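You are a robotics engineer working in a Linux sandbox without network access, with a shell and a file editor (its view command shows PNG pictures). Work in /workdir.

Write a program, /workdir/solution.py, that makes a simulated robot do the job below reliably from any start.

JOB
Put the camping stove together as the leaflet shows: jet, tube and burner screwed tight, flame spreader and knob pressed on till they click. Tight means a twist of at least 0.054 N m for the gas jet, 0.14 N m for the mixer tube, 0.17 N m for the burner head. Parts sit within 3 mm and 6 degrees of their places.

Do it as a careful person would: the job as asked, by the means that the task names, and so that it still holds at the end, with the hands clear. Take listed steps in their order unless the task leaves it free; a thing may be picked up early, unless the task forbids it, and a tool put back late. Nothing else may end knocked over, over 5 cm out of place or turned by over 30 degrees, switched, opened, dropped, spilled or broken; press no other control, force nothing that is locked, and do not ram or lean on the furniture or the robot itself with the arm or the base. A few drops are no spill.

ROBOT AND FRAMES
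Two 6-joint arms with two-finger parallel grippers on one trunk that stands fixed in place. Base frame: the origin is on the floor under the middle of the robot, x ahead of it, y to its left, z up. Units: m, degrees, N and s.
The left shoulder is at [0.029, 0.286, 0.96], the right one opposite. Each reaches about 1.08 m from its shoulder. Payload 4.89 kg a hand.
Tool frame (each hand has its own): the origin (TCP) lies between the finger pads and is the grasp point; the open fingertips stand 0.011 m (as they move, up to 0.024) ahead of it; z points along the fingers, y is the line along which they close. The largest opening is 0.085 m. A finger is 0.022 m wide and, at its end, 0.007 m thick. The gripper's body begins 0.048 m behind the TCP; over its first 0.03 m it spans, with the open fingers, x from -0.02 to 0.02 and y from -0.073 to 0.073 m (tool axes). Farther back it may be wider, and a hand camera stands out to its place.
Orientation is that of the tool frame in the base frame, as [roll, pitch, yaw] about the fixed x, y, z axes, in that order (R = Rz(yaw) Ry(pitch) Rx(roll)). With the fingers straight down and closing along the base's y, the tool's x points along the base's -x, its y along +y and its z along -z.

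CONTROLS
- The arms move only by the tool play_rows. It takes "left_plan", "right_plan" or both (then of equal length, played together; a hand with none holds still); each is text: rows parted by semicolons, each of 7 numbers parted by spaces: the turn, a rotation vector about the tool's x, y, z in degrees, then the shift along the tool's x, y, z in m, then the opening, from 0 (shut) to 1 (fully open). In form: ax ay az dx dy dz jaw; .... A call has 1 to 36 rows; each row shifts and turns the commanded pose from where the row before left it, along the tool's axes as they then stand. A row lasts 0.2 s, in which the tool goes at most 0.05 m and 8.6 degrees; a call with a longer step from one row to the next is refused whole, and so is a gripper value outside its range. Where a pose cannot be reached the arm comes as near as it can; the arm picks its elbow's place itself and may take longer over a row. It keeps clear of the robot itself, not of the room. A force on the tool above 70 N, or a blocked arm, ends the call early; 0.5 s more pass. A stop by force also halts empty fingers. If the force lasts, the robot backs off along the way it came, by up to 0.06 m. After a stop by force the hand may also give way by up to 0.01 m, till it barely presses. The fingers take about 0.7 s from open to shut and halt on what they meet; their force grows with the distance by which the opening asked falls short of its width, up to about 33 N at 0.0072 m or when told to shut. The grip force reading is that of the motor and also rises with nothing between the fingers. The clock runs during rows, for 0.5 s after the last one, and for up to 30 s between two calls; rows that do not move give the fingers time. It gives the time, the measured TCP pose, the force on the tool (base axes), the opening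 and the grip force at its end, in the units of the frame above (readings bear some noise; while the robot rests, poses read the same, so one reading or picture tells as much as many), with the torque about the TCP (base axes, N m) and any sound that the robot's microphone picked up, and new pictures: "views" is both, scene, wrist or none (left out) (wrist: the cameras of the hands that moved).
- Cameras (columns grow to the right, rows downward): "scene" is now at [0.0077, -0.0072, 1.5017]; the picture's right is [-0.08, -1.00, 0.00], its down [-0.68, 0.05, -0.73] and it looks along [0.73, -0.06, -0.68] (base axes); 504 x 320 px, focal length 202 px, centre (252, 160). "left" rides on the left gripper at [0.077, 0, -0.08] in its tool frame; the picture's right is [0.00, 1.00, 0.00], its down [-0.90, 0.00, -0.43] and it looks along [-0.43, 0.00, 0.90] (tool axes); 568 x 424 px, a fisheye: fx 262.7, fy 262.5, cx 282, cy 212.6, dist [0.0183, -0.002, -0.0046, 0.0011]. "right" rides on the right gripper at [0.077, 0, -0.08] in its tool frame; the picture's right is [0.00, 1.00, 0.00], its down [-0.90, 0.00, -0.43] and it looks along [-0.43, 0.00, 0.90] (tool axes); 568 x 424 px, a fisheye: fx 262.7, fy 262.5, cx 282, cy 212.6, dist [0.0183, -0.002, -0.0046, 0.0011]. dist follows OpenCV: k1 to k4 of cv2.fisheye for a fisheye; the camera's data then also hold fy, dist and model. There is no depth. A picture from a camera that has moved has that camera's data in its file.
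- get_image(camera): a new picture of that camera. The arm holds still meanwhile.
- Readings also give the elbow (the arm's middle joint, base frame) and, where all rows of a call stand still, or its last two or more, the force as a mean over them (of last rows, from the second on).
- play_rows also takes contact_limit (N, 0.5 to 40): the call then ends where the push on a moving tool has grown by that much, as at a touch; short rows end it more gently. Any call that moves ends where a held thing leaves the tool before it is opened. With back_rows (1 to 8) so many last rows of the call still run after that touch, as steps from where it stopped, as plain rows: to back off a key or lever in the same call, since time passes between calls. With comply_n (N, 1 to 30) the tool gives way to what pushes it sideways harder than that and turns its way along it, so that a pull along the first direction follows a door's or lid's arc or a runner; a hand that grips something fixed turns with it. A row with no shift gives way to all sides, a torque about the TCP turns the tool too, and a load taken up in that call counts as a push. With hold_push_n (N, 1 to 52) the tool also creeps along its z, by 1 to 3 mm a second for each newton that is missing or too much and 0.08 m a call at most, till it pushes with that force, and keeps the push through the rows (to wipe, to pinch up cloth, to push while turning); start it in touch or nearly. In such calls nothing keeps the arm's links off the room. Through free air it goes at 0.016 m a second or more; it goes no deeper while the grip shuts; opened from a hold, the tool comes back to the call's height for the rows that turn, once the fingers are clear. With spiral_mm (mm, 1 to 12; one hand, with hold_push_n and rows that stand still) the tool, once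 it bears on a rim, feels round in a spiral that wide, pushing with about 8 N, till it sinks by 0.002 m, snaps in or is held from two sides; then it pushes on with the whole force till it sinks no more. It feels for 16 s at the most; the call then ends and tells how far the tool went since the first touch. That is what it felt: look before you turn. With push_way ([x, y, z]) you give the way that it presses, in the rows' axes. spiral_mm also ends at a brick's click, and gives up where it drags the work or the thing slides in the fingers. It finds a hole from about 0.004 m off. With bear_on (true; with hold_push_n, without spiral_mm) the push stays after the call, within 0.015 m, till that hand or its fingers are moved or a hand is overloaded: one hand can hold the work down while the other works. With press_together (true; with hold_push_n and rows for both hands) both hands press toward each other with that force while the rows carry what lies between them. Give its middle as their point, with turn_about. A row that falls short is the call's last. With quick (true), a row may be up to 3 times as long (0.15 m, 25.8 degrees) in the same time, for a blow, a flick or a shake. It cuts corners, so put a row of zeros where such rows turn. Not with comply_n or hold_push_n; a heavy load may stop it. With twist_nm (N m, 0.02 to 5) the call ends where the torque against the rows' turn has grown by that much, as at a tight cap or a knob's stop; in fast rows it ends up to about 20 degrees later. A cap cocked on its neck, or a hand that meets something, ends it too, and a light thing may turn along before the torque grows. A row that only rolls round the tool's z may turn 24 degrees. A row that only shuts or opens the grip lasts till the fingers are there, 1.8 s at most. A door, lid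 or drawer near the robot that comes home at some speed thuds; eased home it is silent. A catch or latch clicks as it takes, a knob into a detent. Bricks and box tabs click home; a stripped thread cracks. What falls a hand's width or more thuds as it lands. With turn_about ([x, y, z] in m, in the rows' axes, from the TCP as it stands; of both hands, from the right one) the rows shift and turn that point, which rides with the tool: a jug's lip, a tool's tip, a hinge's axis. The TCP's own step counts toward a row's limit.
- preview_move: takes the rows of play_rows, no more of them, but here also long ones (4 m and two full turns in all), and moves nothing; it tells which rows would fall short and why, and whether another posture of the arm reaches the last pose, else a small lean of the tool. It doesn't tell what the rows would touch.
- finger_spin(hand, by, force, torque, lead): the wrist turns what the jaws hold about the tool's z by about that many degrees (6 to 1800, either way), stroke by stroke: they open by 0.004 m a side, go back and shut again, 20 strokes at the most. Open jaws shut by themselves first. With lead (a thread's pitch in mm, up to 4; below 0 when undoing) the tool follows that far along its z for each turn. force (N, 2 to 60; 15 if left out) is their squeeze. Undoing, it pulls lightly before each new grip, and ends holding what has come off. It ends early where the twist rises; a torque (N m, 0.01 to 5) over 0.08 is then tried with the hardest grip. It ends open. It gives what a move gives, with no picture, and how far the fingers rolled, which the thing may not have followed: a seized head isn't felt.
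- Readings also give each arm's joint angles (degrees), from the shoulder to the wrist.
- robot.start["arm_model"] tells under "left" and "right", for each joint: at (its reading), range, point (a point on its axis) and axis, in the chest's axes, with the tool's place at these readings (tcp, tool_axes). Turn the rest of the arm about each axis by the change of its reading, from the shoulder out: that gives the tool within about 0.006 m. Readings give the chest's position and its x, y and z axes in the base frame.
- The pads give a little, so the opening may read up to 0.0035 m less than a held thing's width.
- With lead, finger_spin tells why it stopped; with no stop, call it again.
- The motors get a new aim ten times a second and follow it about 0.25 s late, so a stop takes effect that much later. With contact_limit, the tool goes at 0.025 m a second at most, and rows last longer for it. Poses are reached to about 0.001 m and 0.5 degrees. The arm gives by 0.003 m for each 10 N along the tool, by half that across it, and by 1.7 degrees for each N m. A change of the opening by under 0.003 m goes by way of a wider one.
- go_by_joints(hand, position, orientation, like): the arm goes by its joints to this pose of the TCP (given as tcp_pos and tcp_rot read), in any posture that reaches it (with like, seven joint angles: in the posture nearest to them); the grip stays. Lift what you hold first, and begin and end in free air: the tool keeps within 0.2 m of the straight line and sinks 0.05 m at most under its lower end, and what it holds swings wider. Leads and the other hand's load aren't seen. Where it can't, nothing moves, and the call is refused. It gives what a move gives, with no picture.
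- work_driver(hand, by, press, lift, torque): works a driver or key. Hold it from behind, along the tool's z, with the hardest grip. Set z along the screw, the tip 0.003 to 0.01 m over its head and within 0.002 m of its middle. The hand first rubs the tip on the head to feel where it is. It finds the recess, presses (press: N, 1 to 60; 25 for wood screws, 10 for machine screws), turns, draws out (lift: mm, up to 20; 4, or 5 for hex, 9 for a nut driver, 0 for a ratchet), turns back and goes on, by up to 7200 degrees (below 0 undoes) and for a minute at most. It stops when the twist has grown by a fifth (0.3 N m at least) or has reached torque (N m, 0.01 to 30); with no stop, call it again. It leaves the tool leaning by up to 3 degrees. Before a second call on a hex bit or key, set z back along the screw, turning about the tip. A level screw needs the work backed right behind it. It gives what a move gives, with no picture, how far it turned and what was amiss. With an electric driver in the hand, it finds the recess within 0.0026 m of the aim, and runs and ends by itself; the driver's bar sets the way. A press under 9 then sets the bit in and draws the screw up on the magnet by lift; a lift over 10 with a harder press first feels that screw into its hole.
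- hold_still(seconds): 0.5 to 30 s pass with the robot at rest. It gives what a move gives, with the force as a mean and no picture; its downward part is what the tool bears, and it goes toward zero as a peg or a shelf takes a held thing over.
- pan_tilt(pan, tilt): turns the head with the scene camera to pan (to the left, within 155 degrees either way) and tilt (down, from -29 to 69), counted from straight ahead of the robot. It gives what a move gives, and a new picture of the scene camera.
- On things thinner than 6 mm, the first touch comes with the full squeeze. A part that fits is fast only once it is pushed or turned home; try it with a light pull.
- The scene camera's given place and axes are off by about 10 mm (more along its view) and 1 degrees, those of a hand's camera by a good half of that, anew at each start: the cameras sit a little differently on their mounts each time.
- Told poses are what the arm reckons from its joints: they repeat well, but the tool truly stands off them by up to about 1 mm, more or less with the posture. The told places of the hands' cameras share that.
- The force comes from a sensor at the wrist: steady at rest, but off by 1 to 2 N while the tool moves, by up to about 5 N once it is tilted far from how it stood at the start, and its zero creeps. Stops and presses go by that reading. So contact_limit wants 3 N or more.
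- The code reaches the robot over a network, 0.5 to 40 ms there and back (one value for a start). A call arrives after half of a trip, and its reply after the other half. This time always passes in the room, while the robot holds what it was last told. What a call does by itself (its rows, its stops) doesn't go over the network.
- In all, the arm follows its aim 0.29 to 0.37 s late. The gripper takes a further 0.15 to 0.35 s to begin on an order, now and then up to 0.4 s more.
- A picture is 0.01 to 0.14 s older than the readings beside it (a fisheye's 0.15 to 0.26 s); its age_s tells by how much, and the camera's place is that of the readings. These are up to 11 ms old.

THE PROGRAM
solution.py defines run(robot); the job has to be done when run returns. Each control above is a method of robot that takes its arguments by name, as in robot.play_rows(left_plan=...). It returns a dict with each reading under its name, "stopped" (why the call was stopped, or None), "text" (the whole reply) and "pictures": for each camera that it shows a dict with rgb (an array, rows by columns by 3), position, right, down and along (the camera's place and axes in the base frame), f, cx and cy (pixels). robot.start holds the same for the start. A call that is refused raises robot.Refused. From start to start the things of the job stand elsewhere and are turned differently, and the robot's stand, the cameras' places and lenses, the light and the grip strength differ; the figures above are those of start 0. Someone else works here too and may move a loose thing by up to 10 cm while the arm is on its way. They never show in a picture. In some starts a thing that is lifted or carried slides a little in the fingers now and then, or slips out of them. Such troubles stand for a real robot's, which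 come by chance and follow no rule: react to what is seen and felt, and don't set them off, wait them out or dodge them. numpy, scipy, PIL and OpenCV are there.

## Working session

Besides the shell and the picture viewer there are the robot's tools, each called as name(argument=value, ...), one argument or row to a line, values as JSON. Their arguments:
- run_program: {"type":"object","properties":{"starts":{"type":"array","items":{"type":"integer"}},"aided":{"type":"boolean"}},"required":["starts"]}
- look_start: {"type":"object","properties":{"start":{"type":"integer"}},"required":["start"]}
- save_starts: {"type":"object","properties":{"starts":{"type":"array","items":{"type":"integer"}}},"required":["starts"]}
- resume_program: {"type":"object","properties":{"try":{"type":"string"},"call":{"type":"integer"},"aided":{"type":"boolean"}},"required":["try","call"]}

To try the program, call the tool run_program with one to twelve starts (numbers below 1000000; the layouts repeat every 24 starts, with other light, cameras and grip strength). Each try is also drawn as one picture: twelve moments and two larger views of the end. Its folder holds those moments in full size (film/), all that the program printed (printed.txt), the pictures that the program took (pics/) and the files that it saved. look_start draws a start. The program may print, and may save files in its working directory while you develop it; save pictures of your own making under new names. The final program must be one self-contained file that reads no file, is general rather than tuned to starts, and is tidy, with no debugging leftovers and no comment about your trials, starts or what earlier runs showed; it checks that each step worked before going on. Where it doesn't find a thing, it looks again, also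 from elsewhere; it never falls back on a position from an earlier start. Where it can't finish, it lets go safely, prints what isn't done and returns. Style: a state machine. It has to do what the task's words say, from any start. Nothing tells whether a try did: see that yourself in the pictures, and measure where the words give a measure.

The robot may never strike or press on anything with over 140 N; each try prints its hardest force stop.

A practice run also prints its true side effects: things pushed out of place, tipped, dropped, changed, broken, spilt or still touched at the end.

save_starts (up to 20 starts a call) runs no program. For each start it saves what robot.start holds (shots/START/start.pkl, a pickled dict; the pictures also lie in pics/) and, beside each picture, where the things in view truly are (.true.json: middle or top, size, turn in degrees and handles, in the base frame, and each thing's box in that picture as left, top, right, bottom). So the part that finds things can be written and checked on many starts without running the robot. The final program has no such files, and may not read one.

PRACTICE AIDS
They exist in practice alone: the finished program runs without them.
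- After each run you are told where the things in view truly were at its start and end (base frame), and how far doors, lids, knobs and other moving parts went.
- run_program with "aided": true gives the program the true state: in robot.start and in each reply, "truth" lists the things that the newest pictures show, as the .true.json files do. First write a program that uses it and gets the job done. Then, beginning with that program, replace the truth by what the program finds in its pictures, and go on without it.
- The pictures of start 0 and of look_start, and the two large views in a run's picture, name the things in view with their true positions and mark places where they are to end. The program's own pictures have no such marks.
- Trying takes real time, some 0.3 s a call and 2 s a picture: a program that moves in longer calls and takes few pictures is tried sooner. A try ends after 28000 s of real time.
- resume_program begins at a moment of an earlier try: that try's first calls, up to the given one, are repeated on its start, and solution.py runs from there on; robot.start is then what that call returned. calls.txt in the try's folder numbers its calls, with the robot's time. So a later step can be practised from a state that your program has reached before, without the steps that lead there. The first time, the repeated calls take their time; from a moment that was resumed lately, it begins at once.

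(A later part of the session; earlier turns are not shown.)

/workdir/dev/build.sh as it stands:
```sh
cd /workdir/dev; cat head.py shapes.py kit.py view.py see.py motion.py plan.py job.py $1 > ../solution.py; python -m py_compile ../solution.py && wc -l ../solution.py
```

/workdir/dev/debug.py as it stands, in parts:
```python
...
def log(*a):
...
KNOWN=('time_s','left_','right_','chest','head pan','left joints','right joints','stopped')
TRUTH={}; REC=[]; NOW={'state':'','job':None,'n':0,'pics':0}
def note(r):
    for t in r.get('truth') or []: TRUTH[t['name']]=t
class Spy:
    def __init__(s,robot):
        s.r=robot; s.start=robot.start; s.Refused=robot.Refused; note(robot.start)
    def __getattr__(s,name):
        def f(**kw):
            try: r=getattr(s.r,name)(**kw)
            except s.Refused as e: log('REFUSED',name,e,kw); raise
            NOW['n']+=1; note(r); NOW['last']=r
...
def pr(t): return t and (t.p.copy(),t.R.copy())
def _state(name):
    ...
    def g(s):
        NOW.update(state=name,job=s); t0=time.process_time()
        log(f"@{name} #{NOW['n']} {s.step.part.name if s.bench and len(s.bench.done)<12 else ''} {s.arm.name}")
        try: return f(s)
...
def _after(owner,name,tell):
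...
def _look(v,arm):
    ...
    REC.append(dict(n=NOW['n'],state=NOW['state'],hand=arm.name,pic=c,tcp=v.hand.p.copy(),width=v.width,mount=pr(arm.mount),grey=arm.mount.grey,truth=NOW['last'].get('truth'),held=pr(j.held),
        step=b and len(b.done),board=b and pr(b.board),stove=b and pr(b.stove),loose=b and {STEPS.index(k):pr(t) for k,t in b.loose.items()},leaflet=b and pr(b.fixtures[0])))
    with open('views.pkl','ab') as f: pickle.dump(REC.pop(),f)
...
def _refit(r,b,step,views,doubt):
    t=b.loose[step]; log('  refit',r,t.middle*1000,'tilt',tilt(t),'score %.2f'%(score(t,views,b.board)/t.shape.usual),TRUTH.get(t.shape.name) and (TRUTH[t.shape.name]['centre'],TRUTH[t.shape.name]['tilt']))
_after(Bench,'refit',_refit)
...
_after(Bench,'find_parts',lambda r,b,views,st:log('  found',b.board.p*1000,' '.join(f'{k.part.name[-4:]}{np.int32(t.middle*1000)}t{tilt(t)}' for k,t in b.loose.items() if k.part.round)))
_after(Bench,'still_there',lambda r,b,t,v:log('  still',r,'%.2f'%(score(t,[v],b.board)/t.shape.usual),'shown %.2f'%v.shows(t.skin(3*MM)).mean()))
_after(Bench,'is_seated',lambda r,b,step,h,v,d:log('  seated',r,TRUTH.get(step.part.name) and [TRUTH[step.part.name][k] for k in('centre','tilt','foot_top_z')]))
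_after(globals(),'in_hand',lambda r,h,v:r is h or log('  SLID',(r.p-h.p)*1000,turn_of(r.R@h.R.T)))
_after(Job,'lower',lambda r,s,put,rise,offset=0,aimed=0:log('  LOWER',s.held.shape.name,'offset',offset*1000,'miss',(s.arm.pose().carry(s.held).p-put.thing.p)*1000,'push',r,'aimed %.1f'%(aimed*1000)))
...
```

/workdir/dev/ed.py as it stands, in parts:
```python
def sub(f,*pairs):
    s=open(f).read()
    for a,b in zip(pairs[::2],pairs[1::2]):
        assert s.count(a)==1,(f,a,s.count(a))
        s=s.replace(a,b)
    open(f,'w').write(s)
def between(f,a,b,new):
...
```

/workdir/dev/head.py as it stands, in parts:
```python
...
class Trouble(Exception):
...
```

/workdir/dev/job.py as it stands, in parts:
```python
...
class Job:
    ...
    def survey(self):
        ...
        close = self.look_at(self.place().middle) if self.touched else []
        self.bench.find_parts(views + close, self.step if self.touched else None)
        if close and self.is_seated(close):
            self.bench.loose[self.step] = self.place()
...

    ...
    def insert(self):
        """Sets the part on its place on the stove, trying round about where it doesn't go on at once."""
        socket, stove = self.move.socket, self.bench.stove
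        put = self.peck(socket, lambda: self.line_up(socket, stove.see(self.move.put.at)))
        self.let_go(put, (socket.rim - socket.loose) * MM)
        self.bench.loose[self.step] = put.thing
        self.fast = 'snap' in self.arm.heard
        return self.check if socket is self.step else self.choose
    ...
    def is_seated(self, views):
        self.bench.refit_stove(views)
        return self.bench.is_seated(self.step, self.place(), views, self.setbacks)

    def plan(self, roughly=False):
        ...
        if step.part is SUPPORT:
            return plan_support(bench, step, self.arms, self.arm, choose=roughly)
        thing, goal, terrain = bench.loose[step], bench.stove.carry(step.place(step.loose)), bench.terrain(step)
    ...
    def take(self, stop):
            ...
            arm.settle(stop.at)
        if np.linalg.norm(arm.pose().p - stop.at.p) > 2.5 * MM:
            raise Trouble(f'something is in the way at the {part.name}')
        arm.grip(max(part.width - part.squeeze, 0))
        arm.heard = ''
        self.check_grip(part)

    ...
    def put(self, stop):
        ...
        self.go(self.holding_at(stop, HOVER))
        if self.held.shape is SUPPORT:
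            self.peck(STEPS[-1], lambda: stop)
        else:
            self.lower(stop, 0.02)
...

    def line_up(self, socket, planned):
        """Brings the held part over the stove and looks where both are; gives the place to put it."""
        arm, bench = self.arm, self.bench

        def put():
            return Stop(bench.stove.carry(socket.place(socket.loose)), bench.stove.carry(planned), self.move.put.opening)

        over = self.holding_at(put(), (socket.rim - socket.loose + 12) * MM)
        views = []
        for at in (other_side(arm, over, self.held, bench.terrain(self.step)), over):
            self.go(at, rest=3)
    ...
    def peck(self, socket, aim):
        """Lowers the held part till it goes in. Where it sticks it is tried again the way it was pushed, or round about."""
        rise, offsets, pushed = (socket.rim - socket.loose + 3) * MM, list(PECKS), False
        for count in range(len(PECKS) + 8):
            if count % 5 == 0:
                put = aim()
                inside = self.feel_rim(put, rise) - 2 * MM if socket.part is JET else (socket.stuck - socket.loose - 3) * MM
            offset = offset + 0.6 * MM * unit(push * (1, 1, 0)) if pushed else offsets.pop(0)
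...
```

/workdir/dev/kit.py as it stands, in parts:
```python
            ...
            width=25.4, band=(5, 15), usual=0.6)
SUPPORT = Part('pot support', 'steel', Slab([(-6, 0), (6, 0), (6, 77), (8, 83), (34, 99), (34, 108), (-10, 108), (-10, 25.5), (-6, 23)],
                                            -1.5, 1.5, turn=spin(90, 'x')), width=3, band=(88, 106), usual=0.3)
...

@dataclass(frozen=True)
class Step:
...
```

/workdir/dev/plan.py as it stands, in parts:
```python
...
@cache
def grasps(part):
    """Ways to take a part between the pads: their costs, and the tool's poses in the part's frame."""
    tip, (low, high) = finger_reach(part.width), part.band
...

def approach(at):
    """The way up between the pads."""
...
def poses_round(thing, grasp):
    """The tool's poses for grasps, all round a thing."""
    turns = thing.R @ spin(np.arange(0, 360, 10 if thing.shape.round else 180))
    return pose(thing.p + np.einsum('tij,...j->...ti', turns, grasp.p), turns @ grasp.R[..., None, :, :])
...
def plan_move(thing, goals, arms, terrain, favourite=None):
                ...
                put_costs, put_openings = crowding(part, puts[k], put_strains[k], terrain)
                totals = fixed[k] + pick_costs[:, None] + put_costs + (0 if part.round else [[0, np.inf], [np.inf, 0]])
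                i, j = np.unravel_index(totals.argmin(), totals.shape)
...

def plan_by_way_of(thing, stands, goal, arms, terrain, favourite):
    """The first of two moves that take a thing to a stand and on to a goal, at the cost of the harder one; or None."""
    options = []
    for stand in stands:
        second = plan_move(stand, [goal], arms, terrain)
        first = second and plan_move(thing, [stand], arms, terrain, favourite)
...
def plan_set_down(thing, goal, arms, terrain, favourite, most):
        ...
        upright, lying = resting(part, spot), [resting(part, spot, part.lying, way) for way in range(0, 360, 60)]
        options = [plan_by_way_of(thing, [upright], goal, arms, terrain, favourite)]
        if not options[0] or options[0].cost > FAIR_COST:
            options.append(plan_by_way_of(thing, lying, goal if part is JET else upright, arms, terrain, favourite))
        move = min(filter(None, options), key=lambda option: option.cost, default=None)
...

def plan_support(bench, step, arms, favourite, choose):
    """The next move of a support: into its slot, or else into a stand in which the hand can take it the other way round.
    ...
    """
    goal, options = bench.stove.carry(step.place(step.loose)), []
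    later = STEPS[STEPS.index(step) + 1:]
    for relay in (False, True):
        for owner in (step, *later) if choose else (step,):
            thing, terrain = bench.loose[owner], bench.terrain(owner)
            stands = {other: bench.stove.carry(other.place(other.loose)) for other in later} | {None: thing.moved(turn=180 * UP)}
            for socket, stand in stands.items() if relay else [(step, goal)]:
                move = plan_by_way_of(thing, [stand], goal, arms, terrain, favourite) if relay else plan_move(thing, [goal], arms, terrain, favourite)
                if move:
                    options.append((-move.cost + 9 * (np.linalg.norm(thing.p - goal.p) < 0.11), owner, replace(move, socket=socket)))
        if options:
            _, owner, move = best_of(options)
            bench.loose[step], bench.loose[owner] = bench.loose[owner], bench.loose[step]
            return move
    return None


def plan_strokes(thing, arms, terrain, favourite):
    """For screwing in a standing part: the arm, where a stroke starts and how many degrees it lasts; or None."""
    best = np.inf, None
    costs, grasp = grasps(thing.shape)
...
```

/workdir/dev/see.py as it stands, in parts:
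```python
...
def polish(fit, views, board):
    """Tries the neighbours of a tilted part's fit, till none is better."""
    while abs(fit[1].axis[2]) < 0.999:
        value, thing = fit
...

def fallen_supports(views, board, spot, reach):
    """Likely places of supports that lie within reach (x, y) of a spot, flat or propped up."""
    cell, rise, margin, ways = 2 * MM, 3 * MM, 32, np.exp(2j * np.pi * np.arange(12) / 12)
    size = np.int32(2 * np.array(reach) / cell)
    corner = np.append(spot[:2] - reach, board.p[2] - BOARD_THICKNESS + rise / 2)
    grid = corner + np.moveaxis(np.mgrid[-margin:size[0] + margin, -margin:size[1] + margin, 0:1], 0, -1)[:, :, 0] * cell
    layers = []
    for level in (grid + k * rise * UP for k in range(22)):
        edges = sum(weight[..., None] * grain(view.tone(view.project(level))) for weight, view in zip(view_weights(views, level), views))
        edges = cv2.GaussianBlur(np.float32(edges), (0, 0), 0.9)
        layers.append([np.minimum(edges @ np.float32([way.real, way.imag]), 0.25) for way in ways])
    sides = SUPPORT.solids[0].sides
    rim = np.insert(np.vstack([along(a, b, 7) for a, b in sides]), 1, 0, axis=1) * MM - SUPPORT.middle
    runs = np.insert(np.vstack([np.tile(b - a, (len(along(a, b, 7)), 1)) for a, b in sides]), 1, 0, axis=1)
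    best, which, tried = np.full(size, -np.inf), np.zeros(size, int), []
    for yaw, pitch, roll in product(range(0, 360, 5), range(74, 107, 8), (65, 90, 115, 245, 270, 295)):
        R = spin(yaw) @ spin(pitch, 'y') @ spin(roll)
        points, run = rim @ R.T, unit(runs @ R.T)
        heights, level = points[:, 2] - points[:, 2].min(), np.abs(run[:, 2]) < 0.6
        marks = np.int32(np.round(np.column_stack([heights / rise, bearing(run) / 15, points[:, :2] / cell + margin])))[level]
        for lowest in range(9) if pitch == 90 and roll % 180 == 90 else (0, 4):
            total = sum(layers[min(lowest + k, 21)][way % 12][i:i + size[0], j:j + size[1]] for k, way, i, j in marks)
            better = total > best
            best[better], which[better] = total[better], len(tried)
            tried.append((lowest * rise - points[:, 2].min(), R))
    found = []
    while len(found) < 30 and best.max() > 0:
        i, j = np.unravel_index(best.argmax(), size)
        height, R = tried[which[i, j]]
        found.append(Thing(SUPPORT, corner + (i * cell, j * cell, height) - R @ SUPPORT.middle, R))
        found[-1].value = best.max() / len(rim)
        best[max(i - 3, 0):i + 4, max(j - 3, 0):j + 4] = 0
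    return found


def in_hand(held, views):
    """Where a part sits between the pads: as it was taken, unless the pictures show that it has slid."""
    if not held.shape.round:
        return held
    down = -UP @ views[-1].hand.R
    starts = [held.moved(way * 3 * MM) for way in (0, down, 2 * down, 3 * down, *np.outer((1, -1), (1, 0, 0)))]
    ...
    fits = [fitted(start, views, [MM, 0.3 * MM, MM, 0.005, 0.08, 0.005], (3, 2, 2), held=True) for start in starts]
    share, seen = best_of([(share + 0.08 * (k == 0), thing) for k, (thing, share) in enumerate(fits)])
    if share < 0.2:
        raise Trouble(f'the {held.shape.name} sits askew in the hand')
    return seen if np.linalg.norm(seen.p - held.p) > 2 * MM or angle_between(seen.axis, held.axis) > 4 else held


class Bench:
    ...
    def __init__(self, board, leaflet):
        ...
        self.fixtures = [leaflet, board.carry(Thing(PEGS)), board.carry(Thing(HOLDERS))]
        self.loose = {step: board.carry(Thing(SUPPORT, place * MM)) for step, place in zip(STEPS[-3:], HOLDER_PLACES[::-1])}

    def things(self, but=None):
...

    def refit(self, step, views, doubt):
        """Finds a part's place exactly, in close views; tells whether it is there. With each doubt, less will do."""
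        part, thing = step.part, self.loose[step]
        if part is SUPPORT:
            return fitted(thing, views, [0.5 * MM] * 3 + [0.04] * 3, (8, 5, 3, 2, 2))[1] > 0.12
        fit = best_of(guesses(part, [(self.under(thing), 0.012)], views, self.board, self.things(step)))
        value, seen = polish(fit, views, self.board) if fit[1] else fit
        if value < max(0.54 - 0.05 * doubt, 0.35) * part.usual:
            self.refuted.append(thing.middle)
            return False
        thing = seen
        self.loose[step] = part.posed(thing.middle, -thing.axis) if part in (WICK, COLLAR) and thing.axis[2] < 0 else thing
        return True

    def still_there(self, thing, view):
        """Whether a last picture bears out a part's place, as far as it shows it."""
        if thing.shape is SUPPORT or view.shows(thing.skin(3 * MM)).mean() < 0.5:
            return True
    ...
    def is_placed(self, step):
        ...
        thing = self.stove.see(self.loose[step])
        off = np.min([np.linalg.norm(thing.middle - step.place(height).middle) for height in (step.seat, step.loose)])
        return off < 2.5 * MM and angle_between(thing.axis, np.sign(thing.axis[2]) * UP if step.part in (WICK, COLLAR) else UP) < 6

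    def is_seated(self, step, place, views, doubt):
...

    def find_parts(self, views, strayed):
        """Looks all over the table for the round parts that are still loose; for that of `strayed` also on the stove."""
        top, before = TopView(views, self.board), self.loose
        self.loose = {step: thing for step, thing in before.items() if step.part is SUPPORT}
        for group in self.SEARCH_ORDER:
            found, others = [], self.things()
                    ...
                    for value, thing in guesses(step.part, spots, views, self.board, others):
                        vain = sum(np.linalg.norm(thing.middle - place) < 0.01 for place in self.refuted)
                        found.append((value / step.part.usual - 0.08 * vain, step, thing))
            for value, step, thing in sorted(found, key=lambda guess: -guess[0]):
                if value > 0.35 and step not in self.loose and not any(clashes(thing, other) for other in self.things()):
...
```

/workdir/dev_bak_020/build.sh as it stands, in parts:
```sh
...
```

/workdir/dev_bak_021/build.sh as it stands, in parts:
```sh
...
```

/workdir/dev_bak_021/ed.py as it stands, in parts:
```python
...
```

```bash
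cd /workdir/dev; export OMP_NUM_THREADS=1 OPENBLAS_NUM_THREADS=1; python - <<'E'
from ed import *
between('kit.py','SUPPORT = Part(','@dataclass(frozen=True)','''PLATE = Slab([(-6, 0), (6, 0), (6, 77), (8, 83), (34, 99), (34, 108), (-10, 108), (-10, 25.5), (-6, 23)], -1.5, 1.5, turn=spin(90, 'x'))
SUPPORT = Part('pot support', 'steel', PLATE, width=3, band=(88, 106), usual=0.3)
FALLEN_SUPPORT = Part('pot support', 'steel', PLATE, width=16, band=(35, 65), usual=0.3)


''')
between('see.py','def fallen_supports(','def in_hand(','''def fallen_supports(views, board, spot, reach):
    """Places of supports that lie within reach (x, y) of a spot, flat or propped up, after their scores."""
    cell, rise, margin, levels = 2 * MM, 3 * MM, 32, 22
    size, corner = np.int32(2 * np.array(reach) / cell), np.append(spot[:2] - reach, board.p[2] - BOARD_THICKNESS + rise / 2)
    grid = corner + np.moveaxis(np.mgrid[-margin:size[0] + margin, -margin:size[1] + margin, 0:1], 0, -1)[:, :, 0] * cell
    layers = []     # for each height and each way that an edge may run, how clearly the pictures have one
    for level in (grid + k * rise * UP for k in range(levels)):
        edges = sum(weight[..., None] * grain(view.tone(view.project(level))) for weight, view in zip(view_weights(views, level), views))
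        edges = cv2.GaussianBlur(np.float32(edges), (0, 0), 0.9)
        layers.append([np.minimum(edges @ np.float32(heading(2 * way)[:2]), 0.25) for way in range(0, 180, 15)])
    rim, runs = (np.insert(np.vstack(rows), 1, 0, axis=1) for rows in zip(*[(p, b - a) for a, b in PLATE.sides for p in along(a, b, 7)]))
    best, which, tried = np.zeros(size), np.zeros(size, int), []
    for yaw, pitch, roll in product(range(0, 360, 5), range(74, 107, 8), (65, 90, 115, 245, 270, 295)):
        R = spin(yaw) @ spin(pitch, 'y') @ spin(roll)
        points = (rim * MM - SUPPORT.middle) @ R.T
        drop = -points[:, 2].min()
        marks = np.column_stack([(points[:, 2] + drop) / rise, bearing(runs @ R.T) / 15, points[:, :2] / cell + margin]).round().astype(int)
        for lowest in range(9) if drop < MM else (0, 4):
            total = sum(layers[min(lowest + k, levels - 1)][way % 12][i:i + size[0], j:j + size[1]] for k, way, i, j in marks) / len(rim)
            better = total > best
            best[better], which[better] = total[better], len(tried)
            tried.append((lowest * rise + drop, R))
    found = []
    while len(found) < 20 and best.max() > 0:
        i, j = np.unravel_index(best.argmax(), size)
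        height, R = tried[which[i, j]]
        thing = Thing(FALLEN_SUPPORT, corner + (i * cell, j * cell, height) - R @ SUPPORT.middle, R)
        seen = best_views(views, thing.middle, 6)
        thing, share = fitted(thing, seen, [0.003] * 3 + [0.05] * 3, (4, 3, 2, 2)) if seen else (thing, 0)
        found.append((share + 3 * (best.max() - 0.2), thing))
        best[max(i - 3, 0):i + 4, max(j - 3, 0):j + 4] = 0
    return found


def standing(thing, views):
    """How well the pictures bear out a support in a holder or a slot, where it has some play."""
    return max(fitted(thing, views, [0.5 * MM] * 3 + [0.04] * 3, reaches)[1] for reaches in ((3, 2, 2), (8, 5, 3, 2, 2)))


''')
sub('see.py','''    if not held.shape.round:
        return held
    down = -UP @ views[-1].hand.R''','''    if held.shape is SUPPORT:
        return held
    down = -UP @ views[-1].hand.R''','''    share, seen = best_of([(share + 0.08 * (k == 0)''','''    share, seen = best_of([(share + 0.08 * (k == 0)''',
'''    return seen if np.linalg.norm(seen.p - held.p) > 2 * MM or angle_between(seen.axis, held.axis) > 4 else held
''','''    slipped = np.linalg.norm(seen.p - held.p) > 2 * MM or angle_between(seen.axis, held.axis) > 4
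    return seen if slipped or held.shape is FALLEN_SUPPORT else held
''','''        self.loose = {step: board.carry(Thing(SUPPORT, place * MM)) for step, place in zip(STEPS[-3:], HOLDER_PLACES[::-1])}
''','''        self.holders = [board.carry(Thing(SUPPORT, place * MM)) for place in HOLDER_PLACES]
        self.loose = dict(zip(STEPS[-3:], self.holders))
''')
between('see.py','    def refit(self, step','    def still_there(','''    def refit(self, step, views, doubt):
        """Finds a part's place exactly, in close views; tells whether it is there. With each doubt, less will do."""
        thing = self.loose[step]
        if thing.shape is SUPPORT:
            value, seen = standing(thing, views), thing
        elif thing.shape is FALLEN_SUPPORT:
            value, seen = best_of(fallen_supports(views, self.board, thing.middle, (0.02, 0.02)))
        else:
            value, seen = polish(best_of(guesses(step.part, [(self.under(thing), 0.012)], views, self.board, self.things(step))), views, self.board)
        if value < max(0.54 - 0.05 * doubt, 0.4) * thing.shape.usual:
            self.refuted.append(thing.middle)
            return False
        self.loose[step] = step.part.posed(seen.middle, -seen.axis) if step.part in (WICK, COLLAR) and seen.axis[2] < 0 else seen
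        return True

''')
sub('see.py','    while abs(fit[1].axis[2]) < 0.999:','    while fit[1] and abs(fit[1].axis[2]) < 0.999:',
'        if thing.shape is SUPPORT or view.shows','        if not thing.shape.round or view.shows',
'''        off = np.min([np.linalg.norm(thing.middle - step.place(height).middle) for height in (step.seat, step.loose)])
        return off < 2.5 * MM and angle_between(thing.axis, np.sign(thing.axis[2]) * UP if step.part in (WICK, COLLAR) else UP) < 6
''','''        off = min(np.linalg.norm(thing.middle - step.place(height).middle) for height in (step.seat, step.loose))
        tilt = angle_between(thing.axis, np.sign(thing.axis[2]) * UP if step.part in (WICK, COLLAR) else UP)
        return off < 2.5 * MM and tilt < 6 and (step.part.round or thing.R[:, 0] @ heading(step.way) < 0)
''','''                        vain = sum(np.linalg.norm(thing.middle - place) < 0.01 for place in self.refuted)
                        found.append((value / step.part.usual - 0.08 * vain, step, thing))
''','''                        found.append((value / step.part.usual - self.misgiving(thing), step, thing))
''','''        self.loose = {step: thing for step, thing in before.items() if step.part is SUPPORT}
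''','''        self.loose = {step: thing for step, thing in before.items() if not step.part.round}
''','''    def find_parts(self, views, strayed):''','''    def misgiving(self, thing):
        return 0.08 * sum(np.linalg.norm(thing.middle - place) < 0.01 for place in self.refuted)

    def find_supports(self, views):
        """Looks for the supports that are still loose: in the holders and the slots, and then all over the table."""
        steps, found = STEPS[len(self.done):], []
        for stand in self.holders + [self.stove.carry(step.place(step.seat)) for step in steps]:
            seen = best_views(views, stand.middle, 6)
            value, thing = best_of([(standing(thing, seen), thing) for thing in (stand, stand.moved(turn=180 * UP)) if seen])
            if value > 0.19:
                found.append((value + 0.1, thing))
        if len(found) < len(steps) or self.refuted:
            found += fallen_supports(views, self.board, self.board.p, (0.24, 0.44))
        things = []
        for value, thing in sorted(found, key=lambda guess: self.misgiving(guess[1]) - guess[0]):
            if value > 0.12 and len(things) < len(steps) and all(np.linalg.norm(thing.middle - other.middle) > 0.015 for other in things):
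                things.append(thing)
        slot = self.stove.carry(steps[0].place(steps[0].seat))
        self.loose = dict(zip(steps, sorted(things, key=lambda thing: np.linalg.norm(thing.middle - slot.middle))))

    def find_parts(self, views, strayed):''')
between('plan.py','@cache\ndef grasps(part):','def approach(at):','''def axis_grasps(part):
    """Ways to take a part with its axis between the pads, after their costs."""
    tip, (low, high) = finger_reach(part.width), part.band
    line = along(low * UP, high * UP, 0.5 * MM)
    skin = part.skin(2 * MM)
    wider = skin[np.abs(skin[:, 1]) > part.width / 2 + 0.6 * MM]
    for lean in (*range(-170, -60, 10), *range(-60, 61, 4), *range(70, 181, 10)):
        R = spin(lean, 'y') @ np.diag([-1, 1, -1])
        for aside, deeper in product(np.array([0, -3, 3, -6, 6, -9, 9, -11.5, 11.5]) * MM, np.array([-6, -4.5, -3, -2, -1, 0, 1, 2, 4, 6]) * MM):
            at = pose((low + high) / 2 * UP - R @ (aside, 0, tip - (high - low) / 2 - deeper), R)
            on_line, on_wider = at.local(line), at.local(wider)
            within = np.minimum(0.011 - np.abs(on_line[:, 0]), tip - on_line[:, 2])
            held = np.mean(ramp(within, 0, 0.0002 + 0.002 * abs(R[2, 0])))
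            if held * (high - low) > 0.003 and not np.any((np.abs(on_wider[:, 0]) < 0.012) & (on_wider[:, 2] < tip + MM)):
                for turn in (0,) if part.round else (0, 180):
                    yield 3 * (1 - held) + abs(aside) / 0.008 + abs(deeper) / 0.015 + min(abs(lean), 60) / 40, at.moved(turn=turn * UP, about=0)


def edge_grasps(part):
    """Ways to pinch the leg of a fallen support edge to edge with the corners of the pads, after their costs."""
    for face, side, lean, height, depth in product((1, -1), (1, -1), range(20, 56, 5), np.linspace(*part.band, 4), (0, 0.7, 2, 4)):
        y, z = np.array([side, 0, 0]), spin(face * lean, 'x') @ (0, -face, 0)
        R = np.column_stack([np.cross(y, z), y, z])
        corner = (-0.011 * np.sign(face * R[1, 0]), 0, finger_reach(part.width))
        yield 1 - depth / 4 + lean / 40 + abs(height - 0.055) / 0.05, pose((-2 * MM, -face * depth * MM, height) - R @ corner, R)


@cache
def grasps(part):
    """The costs of the ways to take a part, and the tool's poses for them in the part's frame."""
    costs, poses = zip(*(edge_grasps if part is FALLEN_SUPPORT else axis_grasps)(part))
    return np.array(costs), pose([at.p for at in poses], np.array([at.R for at in poses]))


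''')
sub('plan.py','10 if thing.shape.round else 180','10 if thing.shape.round else 360',' + put_costs + (0 if part.round else [[0, np.inf], [np.inf, 0]])',' + put_costs')
between('plan.py','    goal, options = bench.stove.carry(step.place(step.loose)), []','def plan_strokes(','''    goal, options = bench.stove.carry(step.place(step.loose)), []
    later = STEPS[STEPS.index(step) + 1:]
    stands = [(other, bench.stove.carry(other.place(other.loose))) for other in later]
    stands += [(None, holder.moved(turn=turn * UP)) for holder in bench.holders for turn in (0, 180)]
    for relay in (False, True):
        for owner in bench.loose if choose else (step,):
            thing, terrain = bench.loose[owner], bench.terrain(owner)
            for socket, stand in stands if relay else [(step, goal)]:
                if all(other is thing or np.linalg.norm(other.p - stand.p) > 0.01 for other in bench.loose.values()):
                    move = plan_by_way_of(thing, [stand], goal, arms, terrain, favourite) if relay else plan_move(thing, [goal], arms, terrain, favourite)
                    if move:
                        options.append((-move.cost + 9 * (np.linalg.norm(thing.p - goal.p) < 0.11), owner, replace(move, socket=socket)))
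        if options:
            _, owner, move = best_of(options)
            bench.loose[step], bench.loose[owner] = bench.loose[owner], bench.loose[step]
            return move
    return None


''')
sub('job.py','''        self.bench.find_parts(views + close, self.step if self.touched else None)
''','''        if self.step.part.round:
            self.bench.find_parts(views + close, self.step if self.touched else None)
        else:
            self.bench.find_supports(views + close)
''','''        if np.linalg.norm(arm.pose().p - stop.at.p) > 2.5 * MM:
            raise Trouble(f'something is in the way at the {part.name}')
''','''        if np.linalg.norm(arm.pose().p - stop.at.p) > 2.5 * MM:
            raise Trouble(f'something is in the way at the {part.name}')
        if part is FALLEN_SUPPORT:
            arm.feel(hover(stop.at, -0.1), force=4)
''','''        if self.held.shape is SUPPORT:
            self.peck(STEPS[-1], lambda: stop)
''','''        if stop.thing.shape is SUPPORT:
            self.peck(STEPS[-1], lambda: self.line_up(STEPS[-1], lambda: stop))
''','''        socket, stove = self.move.socket, self.bench.stove
        put = self.peck(socket, lambda: self.line_up(socket, stove.see(self.move.put.at)))
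''','''        socket, bench, planned = self.move.socket, self.bench, self.bench.stove.see(self.move.put.at)
        put = self.peck(socket, lambda: Stop(bench.stove.carry(socket.place(socket.loose)), bench.stove.carry(planned), self.move.put.opening))
''','''        self.bench.loose[self.step] = put.thing
        self.fast = 'snap\'''','''        bench.loose[self.step] = put.thing
        self.fast = 'snap\'''','''            self.peck(STEPS[-1], lambda: self.line_up(STEPS[-1], lambda: stop))
''','''            self.peck(STEPS[-1], lambda: stop)
''','''    def line_up(self, socket, planned):
        """Brings the held part over the stove and looks where both are; gives the place to put it."""
        arm, bench = self.arm, self.bench

        def put():
            return Stop(bench.stove.carry(socket.place(socket.loose)), bench.stove.carry(planned), self.move.put.opening)

        over = self.holding_at(put(), (socket.rim - socket.loose + 12) * MM)
        views = []
''','''    def line_up(self, put, rise):
        """Brings the held part a height over its goal, and looks how it sits in the hand and where the stove is."""
        arm, bench = self.arm, self.bench
        over, views = self.holding_at(put, rise), []
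''','''        bench.refit_stove(views)
        return put()
''','''        if np.linalg.norm((put.thing.p - bench.stove.p)[:2]) < 0.09:
            bench.refit_stove(views)
''','''        """Lowers the held part till it goes in. Where it sticks it is tried again the way it was pushed, or round about."""
''','''        """Lowers the held part into the place that `aim` gives. Where it sticks it is tried the way it was pushed, or round about."""
''','''                put = aim()
''','''                self.line_up(aim(), rise + 9 * MM)
                put = aim()
''')
sub('debug.py',"t=b.loose[step]; log('  refit',r,t.middle*1000,'tilt',tilt(t),'score %.2f'%(score(t,views,b.board)/t.shape.usual)","t=b.loose[step]; log('  refit',r,t.middle*1000,'tilt',tilt(t),'score %.2f'%(score(t,views,b.board)/t.shape.usual),'sh %.2f'%fitted(t,views,[1e-5]*6,(2,))[1]",
"_after(Bench,'still_there'","_after(Bench,'find_supports',lambda r,b,views:log('  supports',' '.join(f'{np.int32(t.middle*1000)}t{tilt(t)}y{bearing(t.R[:,0]):.0f}' for k,t in b.loose.items()),sorted({(*t['centre'],t['tilt']) for t in ALLSUP[-12:]})))\n_after(Bench,'still_there'",
"    for t in r.get('truth') or []: TRUTH[t['name']]=t\n","""    for t in r.get('truth') or []:
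        if t['name']=='pot support':
            ALLSUP.append(t)
            j=NOW['job']
            if j and j.bench and len(j.bench.done)<len(STEPS) and (m:=(j.arm.pose().carry(j.held) if j.held else j.bench.loose.get(j.step))):
                if t is not min((x for x in r['truth'] if x['name']=='pot support'),key=lambda x:np.linalg.norm(x['centre']-m.middle)): continue
        TRUTH[t['name']]=t
""","TRUTH={};","TRUTH={}; ALLSUP=[];","len(s.bench.done)<12","len(s.bench.done)<len(STEPS)",
"lambda r,h,v:r is h or log('  SLID',(r.p-h.p)*1000,turn_of(r.R@h.R.T)))","lambda r,h,v:r is h or log('  SLID',(r.p-h.p)*1000,turn_of(r.R@h.R.T),'now',v[-1].hand.carry(r).world(np.array([0,0,0]) +(r.shape.middle if r.shape.round else [.012,0,.054]))*1000,tilt(v[-1].hand.carry(r)),TRUTH.get(r.shape.name) and [TRUTH[r.shape.name][k] for k in('centre','tilt')]))",
"loose=b and {STEPS.index(k):pr(t) for k,t in b.loose.items()}","loose=b and {STEPS.index(k):pr(t) for k,t in b.loose.items()},nsteps=len(STEPS)")
E
cat > f4.py <<'E'
from rec import *
import types
class R0: start=pickle.load(open('/workdir/shots/9/start.pkl','rb'))
arms=[Arm(R0,'left'),Arm(R0,'right')]
for s in map(int,sys.argv[1:]):
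    G,T=fallen(s); V=[view(r) for r in G['after']]; b=bench_at(V[0].r); t0=time.time()
    b.done=STEPS[:9]; b.stove=b.stove.carry(Thing(stove_shape(b.done))); b.find_supports(V)
    for k,step in enumerate(list(b.loose)):
        t=b.loose[step]; c=t.world(np.array([.012,0,.054])); e=[np.linalg.norm(c-x['centre'])*1000 for x in T]; j=np.argmin(e)
        ok=b.refit(step,[view(r) for r in G[f'close{j}']],0); t=b.loose[step]
        line=f'{s} T{j} e{min(e):.1f} {ok} e{np.linalg.norm(t.world(np.array([.012,0,.054]))-T[j]["centre"])*1000:.1f} low {(t.skin(2*MM)[:,2].min()-b.board.p[2])*1000:.1f}'
        for st in STEPS[-3:]:
            b2=copy(b); b2.loose={st:t}; m=plan_support(b2,st,arms,arms[0],False)
            line+=' | '+(f'{m.arm.name[0]} c{m.cost:.1f} t{angle_between(m.pick.at.axis,-UP):.0f}/{angle_between(m.put.at.axis,-UP):.0f} to {m.socket.way if m.socket else "holder"}' if m else 'None')
        print(line,round(time.time()-t0),flush=True)
E
time (python f4.py 5 6 9 > /tmp/o0 2>&1 & python f4.py 10 12 14 > /tmp/o1 2>&1; wait); cat /tmp/o0 /tmp/o1
```

```text
5 T2 e0.6 True e0.8 low 0.5 | None | None | None 37
5 T2 e272.1 False e272.1 low -2.8 | None | None | None 40
5 T0 e1.7 True e1.4 low -0.1 | None | r c10.3 t52/40 to 120 | r c5.0 t42/50 to holder 43
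6 T2 e0.7 True e4.6 low 1.7 | None | None | None 35
6 T1 e5.5 True e0.9 low 1.6 | None | None | None 39
6 T0 e1.0 True e3.0 low -11.0 | None | None | None 42
9 T0 e0.7 True e0.4 low -0.4 | None | None | None 32
9 T2 e0.8 True e0.4 low -1.1 | l c10.6 t30/60 to 0 | r c10.4 t40/50 to 120 | r c10.3 t40/50 to holder 36
9 T1 e0.7 True e0.7 low -0.7 | r c7.3 t40/50 to holder | r c7.4 t40/50 to 120 | r c7.3 t40/50 to holder 41
10 T2 e0.9 True e1.7 low 10.3 | None | None | None 38
10 T0 e0.5 True e1.0 low -2.0 | None | None | None 42
10 T1 e0.7 True e0.1 low -0.6 | r c7.4 t40/50 to 0 | r c5.8 t40/50 to holder | r c7.3 t40/50 to 240 46
12 T2 e0.8 True e1.3 low -1.2 | l c10.8 t30/60 to 0 | r c10.3 t40/50 to 120 | r c10.4 t40/50 to holder 33
12 T2 e16.3 True e1.3 low -1.2 | l c10.8 t30/60 to 0 | r c10.3 t40/50 to 120 | r c10.4 t40/50 to holder 37
12 T1 e1.0 True e1.4 low -12.7 | None | None | None 41
14 T2 e1.0 True e1.1 low -1.0 | None | None | None 34
real	2m7.155s
user	3m45.956s
sys	0m19.095s
```

```bash
cd /workdir/dev; export OMP_NUM_THREADS=1 OPENBLAS_NUM_THREADS=1; python - <<'E'
from ed import *
sub('see.py','''        seen = best_views(views, thing.middle, 6)
        thing, share = fitted(thing, seen, [0.003] * 3 + [0.05] * 3, (4, 3, 2, 2)) if seen else (thing, 0)
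        found.append((share + 3 * (best.max() - 0.2), thing))
''','''        if seen := best_views(views, thing.middle, 6):
            share, thing = refine_fallen(thing, seen, board)
            found.append((share + 3 * (best.max() - 0.2), thing))
''','''def fallen_supports(views''','''def laid_flat(thing, spot, way):
    """A fallen support on level ground, with the same face up and its head this way from the spot."""
    R = spin(way) @ spin(90, 'y') @ spin(np.copysign(90, -thing.R[2, 1]))
    return Thing(FALLEN_SUPPORT, spot + SUPPORT.width / 2 * UP - R @ SUPPORT.middle, R)


def refine_fallen(thing, views, board):
    """Fits a fallen support to the pictures, propped up and flat; gives the better fit after its share of edges."""
    free, share = fitted(thing, views, [0.003] * 3 + [0.1] * 3, (4, 3, 3, 2, 2, 2))
    flat = laid_flat(free, np.append(free.middle[:2], ground(board, free.middle)), bearing(free.axis))
    flat, flat_share = fitted(flat, views, [0.003, 0.003, FIXED, FIXED, FIXED, 0.05], (3, 2, 2))
    return best_of([(share, free), (flat_share + 0.04, flat)])


def fallen_supports(views''','''            value, seen = best_of(fallen_supports(views, self.board, thing.middle, (0.02, 0.02)))
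''','''            near = [thing] + [guess for _, guess in fallen_supports(views, self.board, thing.middle, (0.016, 0.016))]
            value, seen = best_of([refine_fallen(guess, views, self.board) for guess in near])
''')
sub('plan.py','range(20, 56, 5), np.linspace(*part.band, 4), (0, 0.7, 2, 4))','range(-30, 56, 5), np.linspace(*part.band, 6), (0, 2, 4))',
'''        corner = (-0.011 * np.sign(face * R[1, 0]), 0, finger_reach(part.width))
        yield 1 - depth / 4 + lean / 40 + abs(height - 0.055) / 0.05, pose((-2 * MM, -face * depth * MM, height) - R @ corner, R)
''','''        corner = (-0.011 * np.sign(face * R[1, 0]), 0, finger_reach(part.width))
        yield 1 - depth / 4 + abs(lean) / 40 + abs(height - 0.055) / 0.05, pose((-2 * MM, -face * depth * MM, height) - R @ corner, R)
''','''def plan_by_way_of(thing, stands, goal, arms, terrain, favourite):
    """The first of two moves that take a thing to a stand and on to a goal, at the cost of the harder one; or None."""''',
'''def plan_by_way_of(thing, stands, goals, arms, terrain, favourite):
    """The first of two moves that take a thing to a stand and on to a goal, at the cost of the harder one; or None."""''',
'second = plan_move(stand, [goal], arms, terrain)','second = plan_move(stand, goals, arms, terrain)',
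'plan_by_way_of(thing, [upright], goal, arms','plan_by_way_of(thing, [upright], [goal], arms','lying, goal if part is JET else upright, arms','lying, [goal if part is JET else upright], arms')
between('plan.py','def plan_support(','def plan_strokes(','''def plan_laying(thing, goals, arms, terrain, favourite):
    """A move that lays a fallen support where it can be taken to one of the goals, or None."""
    board = terrain.board
    spots = board.world(lifted(np.mgrid[-0.08:0.081:0.04, -0.2:0.201:0.04].reshape(2, -1).T, 0))
    places = [laid_flat(thing, spot, way) for spot in spots for way in range(0, 360, 30)]
    places = [place for place in places if np.abs(terrain.ample[terrain.cells(place.skin(4 * MM))] - board.p[2] - 0.004).max() < MM]
    return plan_by_way_of(thing, places[::len(places) // 40 + 1], goals, arms, terrain, favourite)


def plan_support(bench, step, arms, favourite):
    """The next move of a support: into its slot, or else to where the hand can take it another way."""
    thing, goal, terrain = bench.loose[step], bench.stove.carry(step.place(step.loose)), bench.terrain(step)
    if move := plan_move(thing, [goal], arms, terrain, favourite):
        return replace(move, socket=step)
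    stands = {bench.stove.carry(later.place(later.loose)): later for later in STEPS[STEPS.index(step) + 1:]}
    stands |= {holder.moved(turn=turn * UP): None for holder in bench.holders for turn in (0, 180)}
    free = [stand for stand in stands if all(other is thing or np.linalg.norm(other.p - stand.p) > 0.01 for other in bench.loose.values())]
    if move := plan_by_way_of(thing, free, [goal], arms, terrain, favourite):
        return replace(move, socket=stands[move.put.thing], cost=move.cost + FAIR_COST)
    if thing.shape is FALLEN_SUPPORT:
        move = plan_move(thing, free, arms, terrain, favourite) or plan_laying(thing, [goal, *free], arms, terrain, favourite)
    return move and replace(move, socket=stands.get(move.put.thing), cost=move.cost + 2 * FAIR_COST)


def choose_support(bench, step, arms, favourite):
    """Gives a step the support that is easiest to bring, or one that is already on the stove; gives its next move."""
    options, loose = [], bench.loose
    for owner in loose:
        bench.loose = loose | {step: loose[owner], owner: loose[step]}
        if move := plan_support(bench, step, arms, favourite):
            options.append((FAIR_COST * (np.linalg.norm(loose[owner].p - bench.stove.p) < 0.07) - move.cost, bench.loose, move))
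    _, bench.loose, move = max(options, key=lambda option: option[0], default=(0, loose, None))
    return move


''')
sub('job.py',"            return plan_support(bench, step, self.arms, self.arm, choose=roughly)","            return (choose_support if roughly else plan_support)(bench, step, self.arms, self.arm)")
sub('kit.py',"band=(35, 65)","band=(15, 65)")
sub('f4.py',"plan_support(b2,st,arms,arms[0],False)","plan_support(b2,st,arms,arms[0])",'else "holder"}','else "holder" if m.put.thing.shape is SUPPORT else "flat"}')
E
time (python f4.py 5 6 9 > /tmp/o0 2>&1 & python f4.py 10 12 14 > /tmp/o1 2>&1; wait); cat /tmp/o0 /tmp/o1
```

```text
5 T2 e0.6 True e1.3 low -0.5 | None | None | None 50
5 T0 e93.1 True e94.3 low -27.2 | None | None | None 60
5 T2 e278.1 True e278.5 low -36.4 | None | None | None 74
6 T2 e0.4 True e0.8 low 9.7 | None | None | None 46
6 T1 e3.9 True e2.0 low -1.2 | None | None | None 65
6 T0 e1.1 True e0.9 low -11.1 | None | None | None 85
9 T0 e0.7 True e0.3 low -0.6 | None | None | None 48
9 T2 e0.8 True e0.4 low -1.1 | l c10.6 t30/60 to 0 | r c10.4 t40/50 to 120 | r c20.3 t40/50 to holder 53
9 T1 e0.7 True e0.8 low -0.9 | r c15.4 t40/50 to holder | r c5.5 t40/50 to 120 | r c15.4 t40/50 to holder 58
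10 T2 e1.0 True e0.4 low 15.0 | None | None | None 66
10 T0 e0.5 True e1.0 low -2.0 | None | None | None 94
10 T1 e1.1 True e0.1 low -0.6 | r c7.4 t40/50 to 0 | r c15.8 t40/50 to holder | r c7.3 t40/50 to 240 100
12 T2 e0.8 True e1.3 low -1.3 | l c10.8 t30/60 to 0 | r c10.3 t40/50 to 120 | r c20.4 t40/50 to holder 37
12 T2 e15.6 True e1.3 low -1.3 | l c10.8 t30/60 to 0 | r c10.3 t40/50 to 120 | r c20.4 t40/50 to holder 43
12 T1 e1.1 True e1.4 low -12.7 | None | None | None 61
14 T2 e1.0 True e1.1 low -1.0 | None | None | None 46
14 T1 e90.8 True e105.8 low -11.0 | None | None | None 64
real	3m46.930s
user	7m1.038s
sys	0m18.095s
```

```bash
cd /workdir/dev; export OMP_NUM_THREADS=1 OPENBLAS_NUM_THREADS=1; python - <<'E'
from ed import *
sub('see.py','''    flat, flat_share = fitted(flat, views, [0.003, 0.003, FIXED, FIXED, FIXED, 0.05], (3, 2, 2))
    return best_of([(share, free), (flat_share + 0.04, flat)])
''','''    points = free.skin(4 * MM)
    if np.abs(points - flat.skin(4 * MM)).max() < 3 * MM:
        return share + 0.02, fitted(flat, views, [0.003, 0.003, FIXED, FIXED, FIXED, 0.05], (2, 2))[0]
    return share - 0.2 * np.any(points[:, 2] < ground(board, points) - 4 * MM), free
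''','''    """Fits a fallen support to the pictures, propped up and flat; gives the better fit after its share of edges."""''',
'''    """Fits a fallen support to the pictures, as flat on the ground if it nearly is; gives it after its share of edges."""''')
E
cat > f5.py <<'E'
from rec import *
out=[]
for s in map(int,sys.argv[2:]):
    G,T=fallen(s); V=[view(r) for r in G['after']]; b=bench_at(V[0].r)
    for j,t in enumerate(T):
        W=[view(r) for r in G[f'close{j}']]; val,th=best_of([refine_fallen(g,W,b.board) for _,g in fallen_supports(W,b.board,np.array(t['centre']),(.016,.016))])
        print(s,j,'val %.2f e%.1f low %.1f'%(val,np.linalg.norm(th.world(np.array([.012,0,.054]))-t['centre'])*1000,(th.skin(2*MM)[:,2].min()-b.board.p[2])*1000),flush=True)
        out.append((s,j,V[0].r['board'],V[0].r['leaflet'],V[0].r['stove'],(th.p,th.R)))
pickle.dump(out,open(f'/tmp/f{sys.argv[1]}.pkl','wb'))
E
time (python f5.py 0 5 6 9 > /tmp/o0 2>&1 & python f5.py 1 10 12 14 > /tmp/o1 2>&1; wait); cat /tmp/o0 /tmp/o1
cat > f6.py <<'E'
from rec import *
class R0: start=pickle.load(open('/workdir/shots/9/start.pkl','rb'))
arms=[Arm(R0,'left'),Arm(R0,'right')]
for s,j,bo,le,st,th in pickle.load(open(f'/tmp/f{sys.argv[1]}.pkl','rb')):
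    t0=time.time(); b=Bench(Thing(MAT,*bo),Thing(LEAFLET,*le)); b.done=STEPS[:9]; b.stove=Thing(stove_shape(b.done),*st); t=Thing(FALLEN_SUPPORT,*th); step=STEPS[9]; b.loose={step:t}
    ter=b.terrain(step); costs,g=grasps(t.shape); P=poses_round(t,g); P=P[:,0]; line=f'{s} {j}'
    for a in arms:
        sr=strain(a,P,ter); c,_=crowding(t.shape,P,sr,ter); line+=f' {a.name[0]} reach {np.isfinite(sr).sum()} free {np.isfinite(c).sum()}'
    m=plan_support(b,step,arms,arms[0])
    print(line,(f'{m.arm.name[0]} c{m.cost:.1f} t{angle_between(m.pick.at.axis,-UP):.0f}/{angle_between(m.put.at.axis,-UP):.0f} to {m.socket.way if m.socket else "holder" if m.put.thing.shape is SUPPORT else "flat"}' if m else 'None'),round(time.time()-t0),flush=True)
E
time (python f6.py 0 > /tmp/o0 2>&1 & python f6.py 1 > /tmp/o1 2>&1; wait); cat /tmp/o0 /tmp/o1
```

```text
5 0 val 0.39 e8.6 low -1.2
5 1 val 0.32 e1.5 low -1.5
5 2 val 0.34 e1.3 low -0.5
6 0 val 0.34 e2.3 low -11.5
6 1 val 0.39 e1.8 low -1.0
6 2 val 0.34 e1.0 low 9.9
9 0 val 0.40 e0.3 low -0.6
9 1 val 0.38 e0.8 low -0.7
9 2 val 0.41 e0.4 low -1.1
10 0 val 0.45 e1.0 low -2.0
10 1 val 0.45 e0.1 low -0.6
10 2 val 0.37 e0.5 low 14.9
12 0 val 0.13 e15.0 low 2.9
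12 1 val 0.47 e1.4 low -12.7
12 2 val 0.44 e1.3 low -1.3
14 0 val 0.12 e29.7 low 1.1
14 1 val 0.18 e27.3 low -1.2
14 2 val 0.42 e1.1 low -1.0
5 0 l reach 0 free 0 r reach 0 free 0 None 5
5 1 l reach 0 free 0 r reach 368 free 46 r c26.4 t28/60 to 120 1
5 2 l reach 132 free 0 r reach 158 free 0 None 5
6 0 l reach 0 free 0 r reach 0 free 0 None 5
6 1 l reach 0 free 0 r reach 0 free 0 None 4
6 2 l reach 354 free 0 r reach 468 free 0 None 4
9 0 l reach 294 free 0 r reach 354 free 0 None 5
9 1 l reach 0 free 0 r reach 576 free 184 r c17.3 t40/50 to holder 1
9 2 l reach 486 free 65 r reach 642 free 102 l c10.6 t30/60 to 0 0
10 0 l reach 0 free 0 r reach 636 free 0 None 8
10 1 l reach 0 free 0 r reach 648 free 283 r c7.4 t40/50 to 0 1
10 2 l reach 504 free 6 r reach 624 free 6 None 7
12 0 l reach 0 free 0 r reach 94 free 90 r c14.8 t45/35 to holder 1
12 1 l reach 0 free 0 r reach 210 free 47 None 5
12 2 l reach 468 free 120 r reach 648 free 168 l c10.8 t30/60 to 0 0
14 0 l reach 0 free 0 r reach 58 free 46 None 5
14 1 l reach 76 free 1 r reach 588 free 21 r c17.0 t24/65 to 0 0
14 2 l reach 164 free 0 r reach 312 free 0 None 5
real	0m32.252s
user	1m1.179s
sys	0m0.217s

real	0m32.720s
user	1m1.614s
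sys	0m0.314s
```

```bash
cd /workdir/dev; export OMP_NUM_THREADS=1 OPENBLAS_NUM_THREADS=1; python - <<'E'
from ed import *
sub('see.py','np.copysign(90, -thing.R[2, 1])','np.copysign(90, thing.R[2, 1])')
sub('kit.py',"band=(15, 65), usual=0.3","band=(15, 65), usual=0.5")
E
(python f5.py 0 5 6 9 > /tmp/o0 2>&1 & python f5.py 1 10 12 14 > /tmp/o1 2>&1; wait); cat /tmp/o0 /tmp/o1 | tr '\n' ';'
(python f6.py 0 > /tmp/o0 2>&1 & python f6.py 1 > /tmp/o1 2>&1; wait); cat /tmp/o0 /tmp/o1
```

```text
5 0 val 0.41 e8.4 low -0.0;5 1 val 0.32 e1.5 low -1.5;5 2 val 0.34 e1.3 low -0.5;6 0 val 0.34 e2.3 low -11.5;6 1 val 0.39 e1.8 low -1.0;6 2 val 0.34 e1.0 low 9.9;9 0 val 0.42 e0.5 low -0.0;9 1 val 0.38 e0.8 low -0.7;9 2 val 0.43 e0.6 low -0.0;10 0 val 0.48 e0.5 low -0.0;10 1 val 0.47 e0.4 low -0.0;10 2 val 0.37 e0.5 low 14.9;12 0 val 0.13 e15.0 low 2.9;12 1 val 0.49 e0.8 low -11.0;12 2 val 0.47 e0.8 low -0.0;14 0 val 0.12 e29.7 low 1.1;14 1 val 0.20 e27.5 low -0.0;14 2 val 0.43 e1.4 low -0.0;5 0 l reach 0 free 0 r reach 0 free 0 None 4
5 1 l reach 0 free 0 r reach 368 free 46 r c26.4 t28/60 to 120 1
5 2 l reach 132 free 0 r reach 158 free 0 None 4
6 0 l reach 0 free 0 r reach 0 free 0 None 3
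6 1 l reach 0 free 0 r reach 0 free 0 None 3
6 2 l reach 354 free 0 r reach 468 free 0 None 5
9 0 l reach 304 free 0 r reach 354 free 0 None 6
9 1 l reach 0 free 0 r reach 576 free 184 r c17.3 t40/50 to holder 1
9 2 l reach 486 free 64 r reach 636 free 103 l c5.6 t30/60 to 0 0
10 0 l reach 0 free 0 r reach 642 free 212 r c5.6 t45/45 to 0 0
10 1 l reach 0 free 0 r reach 648 free 289 r c5.4 t40/50 to 0 0
10 2 l reach 504 free 6 r reach 624 free 6 l c25.3 t5/5 to flat 8
12 0 l reach 0 free 0 r reach 94 free 90 r c14.8 t45/35 to holder 0
12 1 l reach 0 free 0 r reach 210 free 70 r c25.3 t0/0 to flat 6
12 2 l reach 468 free 126 r reach 648 free 176 l c5.8 t30/60 to 0 0
14 0 l reach 0 free 0 r reach 58 free 46 r c25.6 t47/25 to flat 6
14 1 l reach 90 free 5 r reach 588 free 56 r c16.9 t25/65 to 0 0
14 2 l reach 165 free 0 r reach 312 free 0 None 7
```

```bash
cd /workdir/dev; cat > e10.py <<'E'


def run(robot):
    """drops two supports, then does the supports' steps only"""
    global STEPS
    j=Job(Spy(robot)); j.begin(); j.survey(); b=j.bench
    rng=np.random.default_rng(int(abs(robot.start['left_tcp_pos'][0]*1e5+robot.start['right_tcp_pos'][1]*1e6)))
    b.fixtures+=[t for t in b.loose.values() if t.shape.round]; b.loose={k:t for k,t in b.loose.items() if not t.shape.round}
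    STEPS=STEPS[-3:]; keep=Job.step; Job.step=property(lambda s:s.now); before=dict(b.loose)
    for k,step in enumerate(STEPS[:2]):
        j.now=step; NOW['state']='drop'; thing=b.loose[step]; t=b.terrain(step); j.move=None
        spots=b.board.world(lifted(np.c_[rng.uniform(-.1,.1,400),rng.uniform(-.22,.22,400)],0)); spots=spots[spots[:,0]<.9]
        ringo=np.vstack([r*heading(np.arange(0,360,10)) for r in (.01,.02,.03,.04,.05,.06)])
        busy=(t.ample[t.cells(spots[:,None]+ringo)]>b.board.p[2]+.006).mean(1)
        for spot in spots[np.argsort(busy+rng.uniform(0,.1,len(busy)))]:
            spot[2]=t.ample[t.cells(spot)]
            j.move=plan_move(thing,[Thing(SUPPORT,spot,spin(rng.uniform(0,360))@spin(rng.uniform(-6,6),'x'))],j.arms,t,j.arm)
            if j.move: break
        j.take_turn(j.move.arm); j.moves=99
        try:
            j.pick(); j.go(hover(j.move.put.at)); j.arm.move(j.move.put.at); j.held=None; j.arm.grip(.05); j.arm.move(hover(j.arm.aim,1.5))
        except j.troubles as e: log('TROUBLE',e); j.held=None; j.arm.grip(.05)
        b.loose[step]=j.move.put.thing
    Job.step=keep; j.moves=0; j.touched=False; j.begin=j.survey; j.run(); log('END')
E
sh build.sh "debug.py e10.py"
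```

```text
1989 ../solution.py
```

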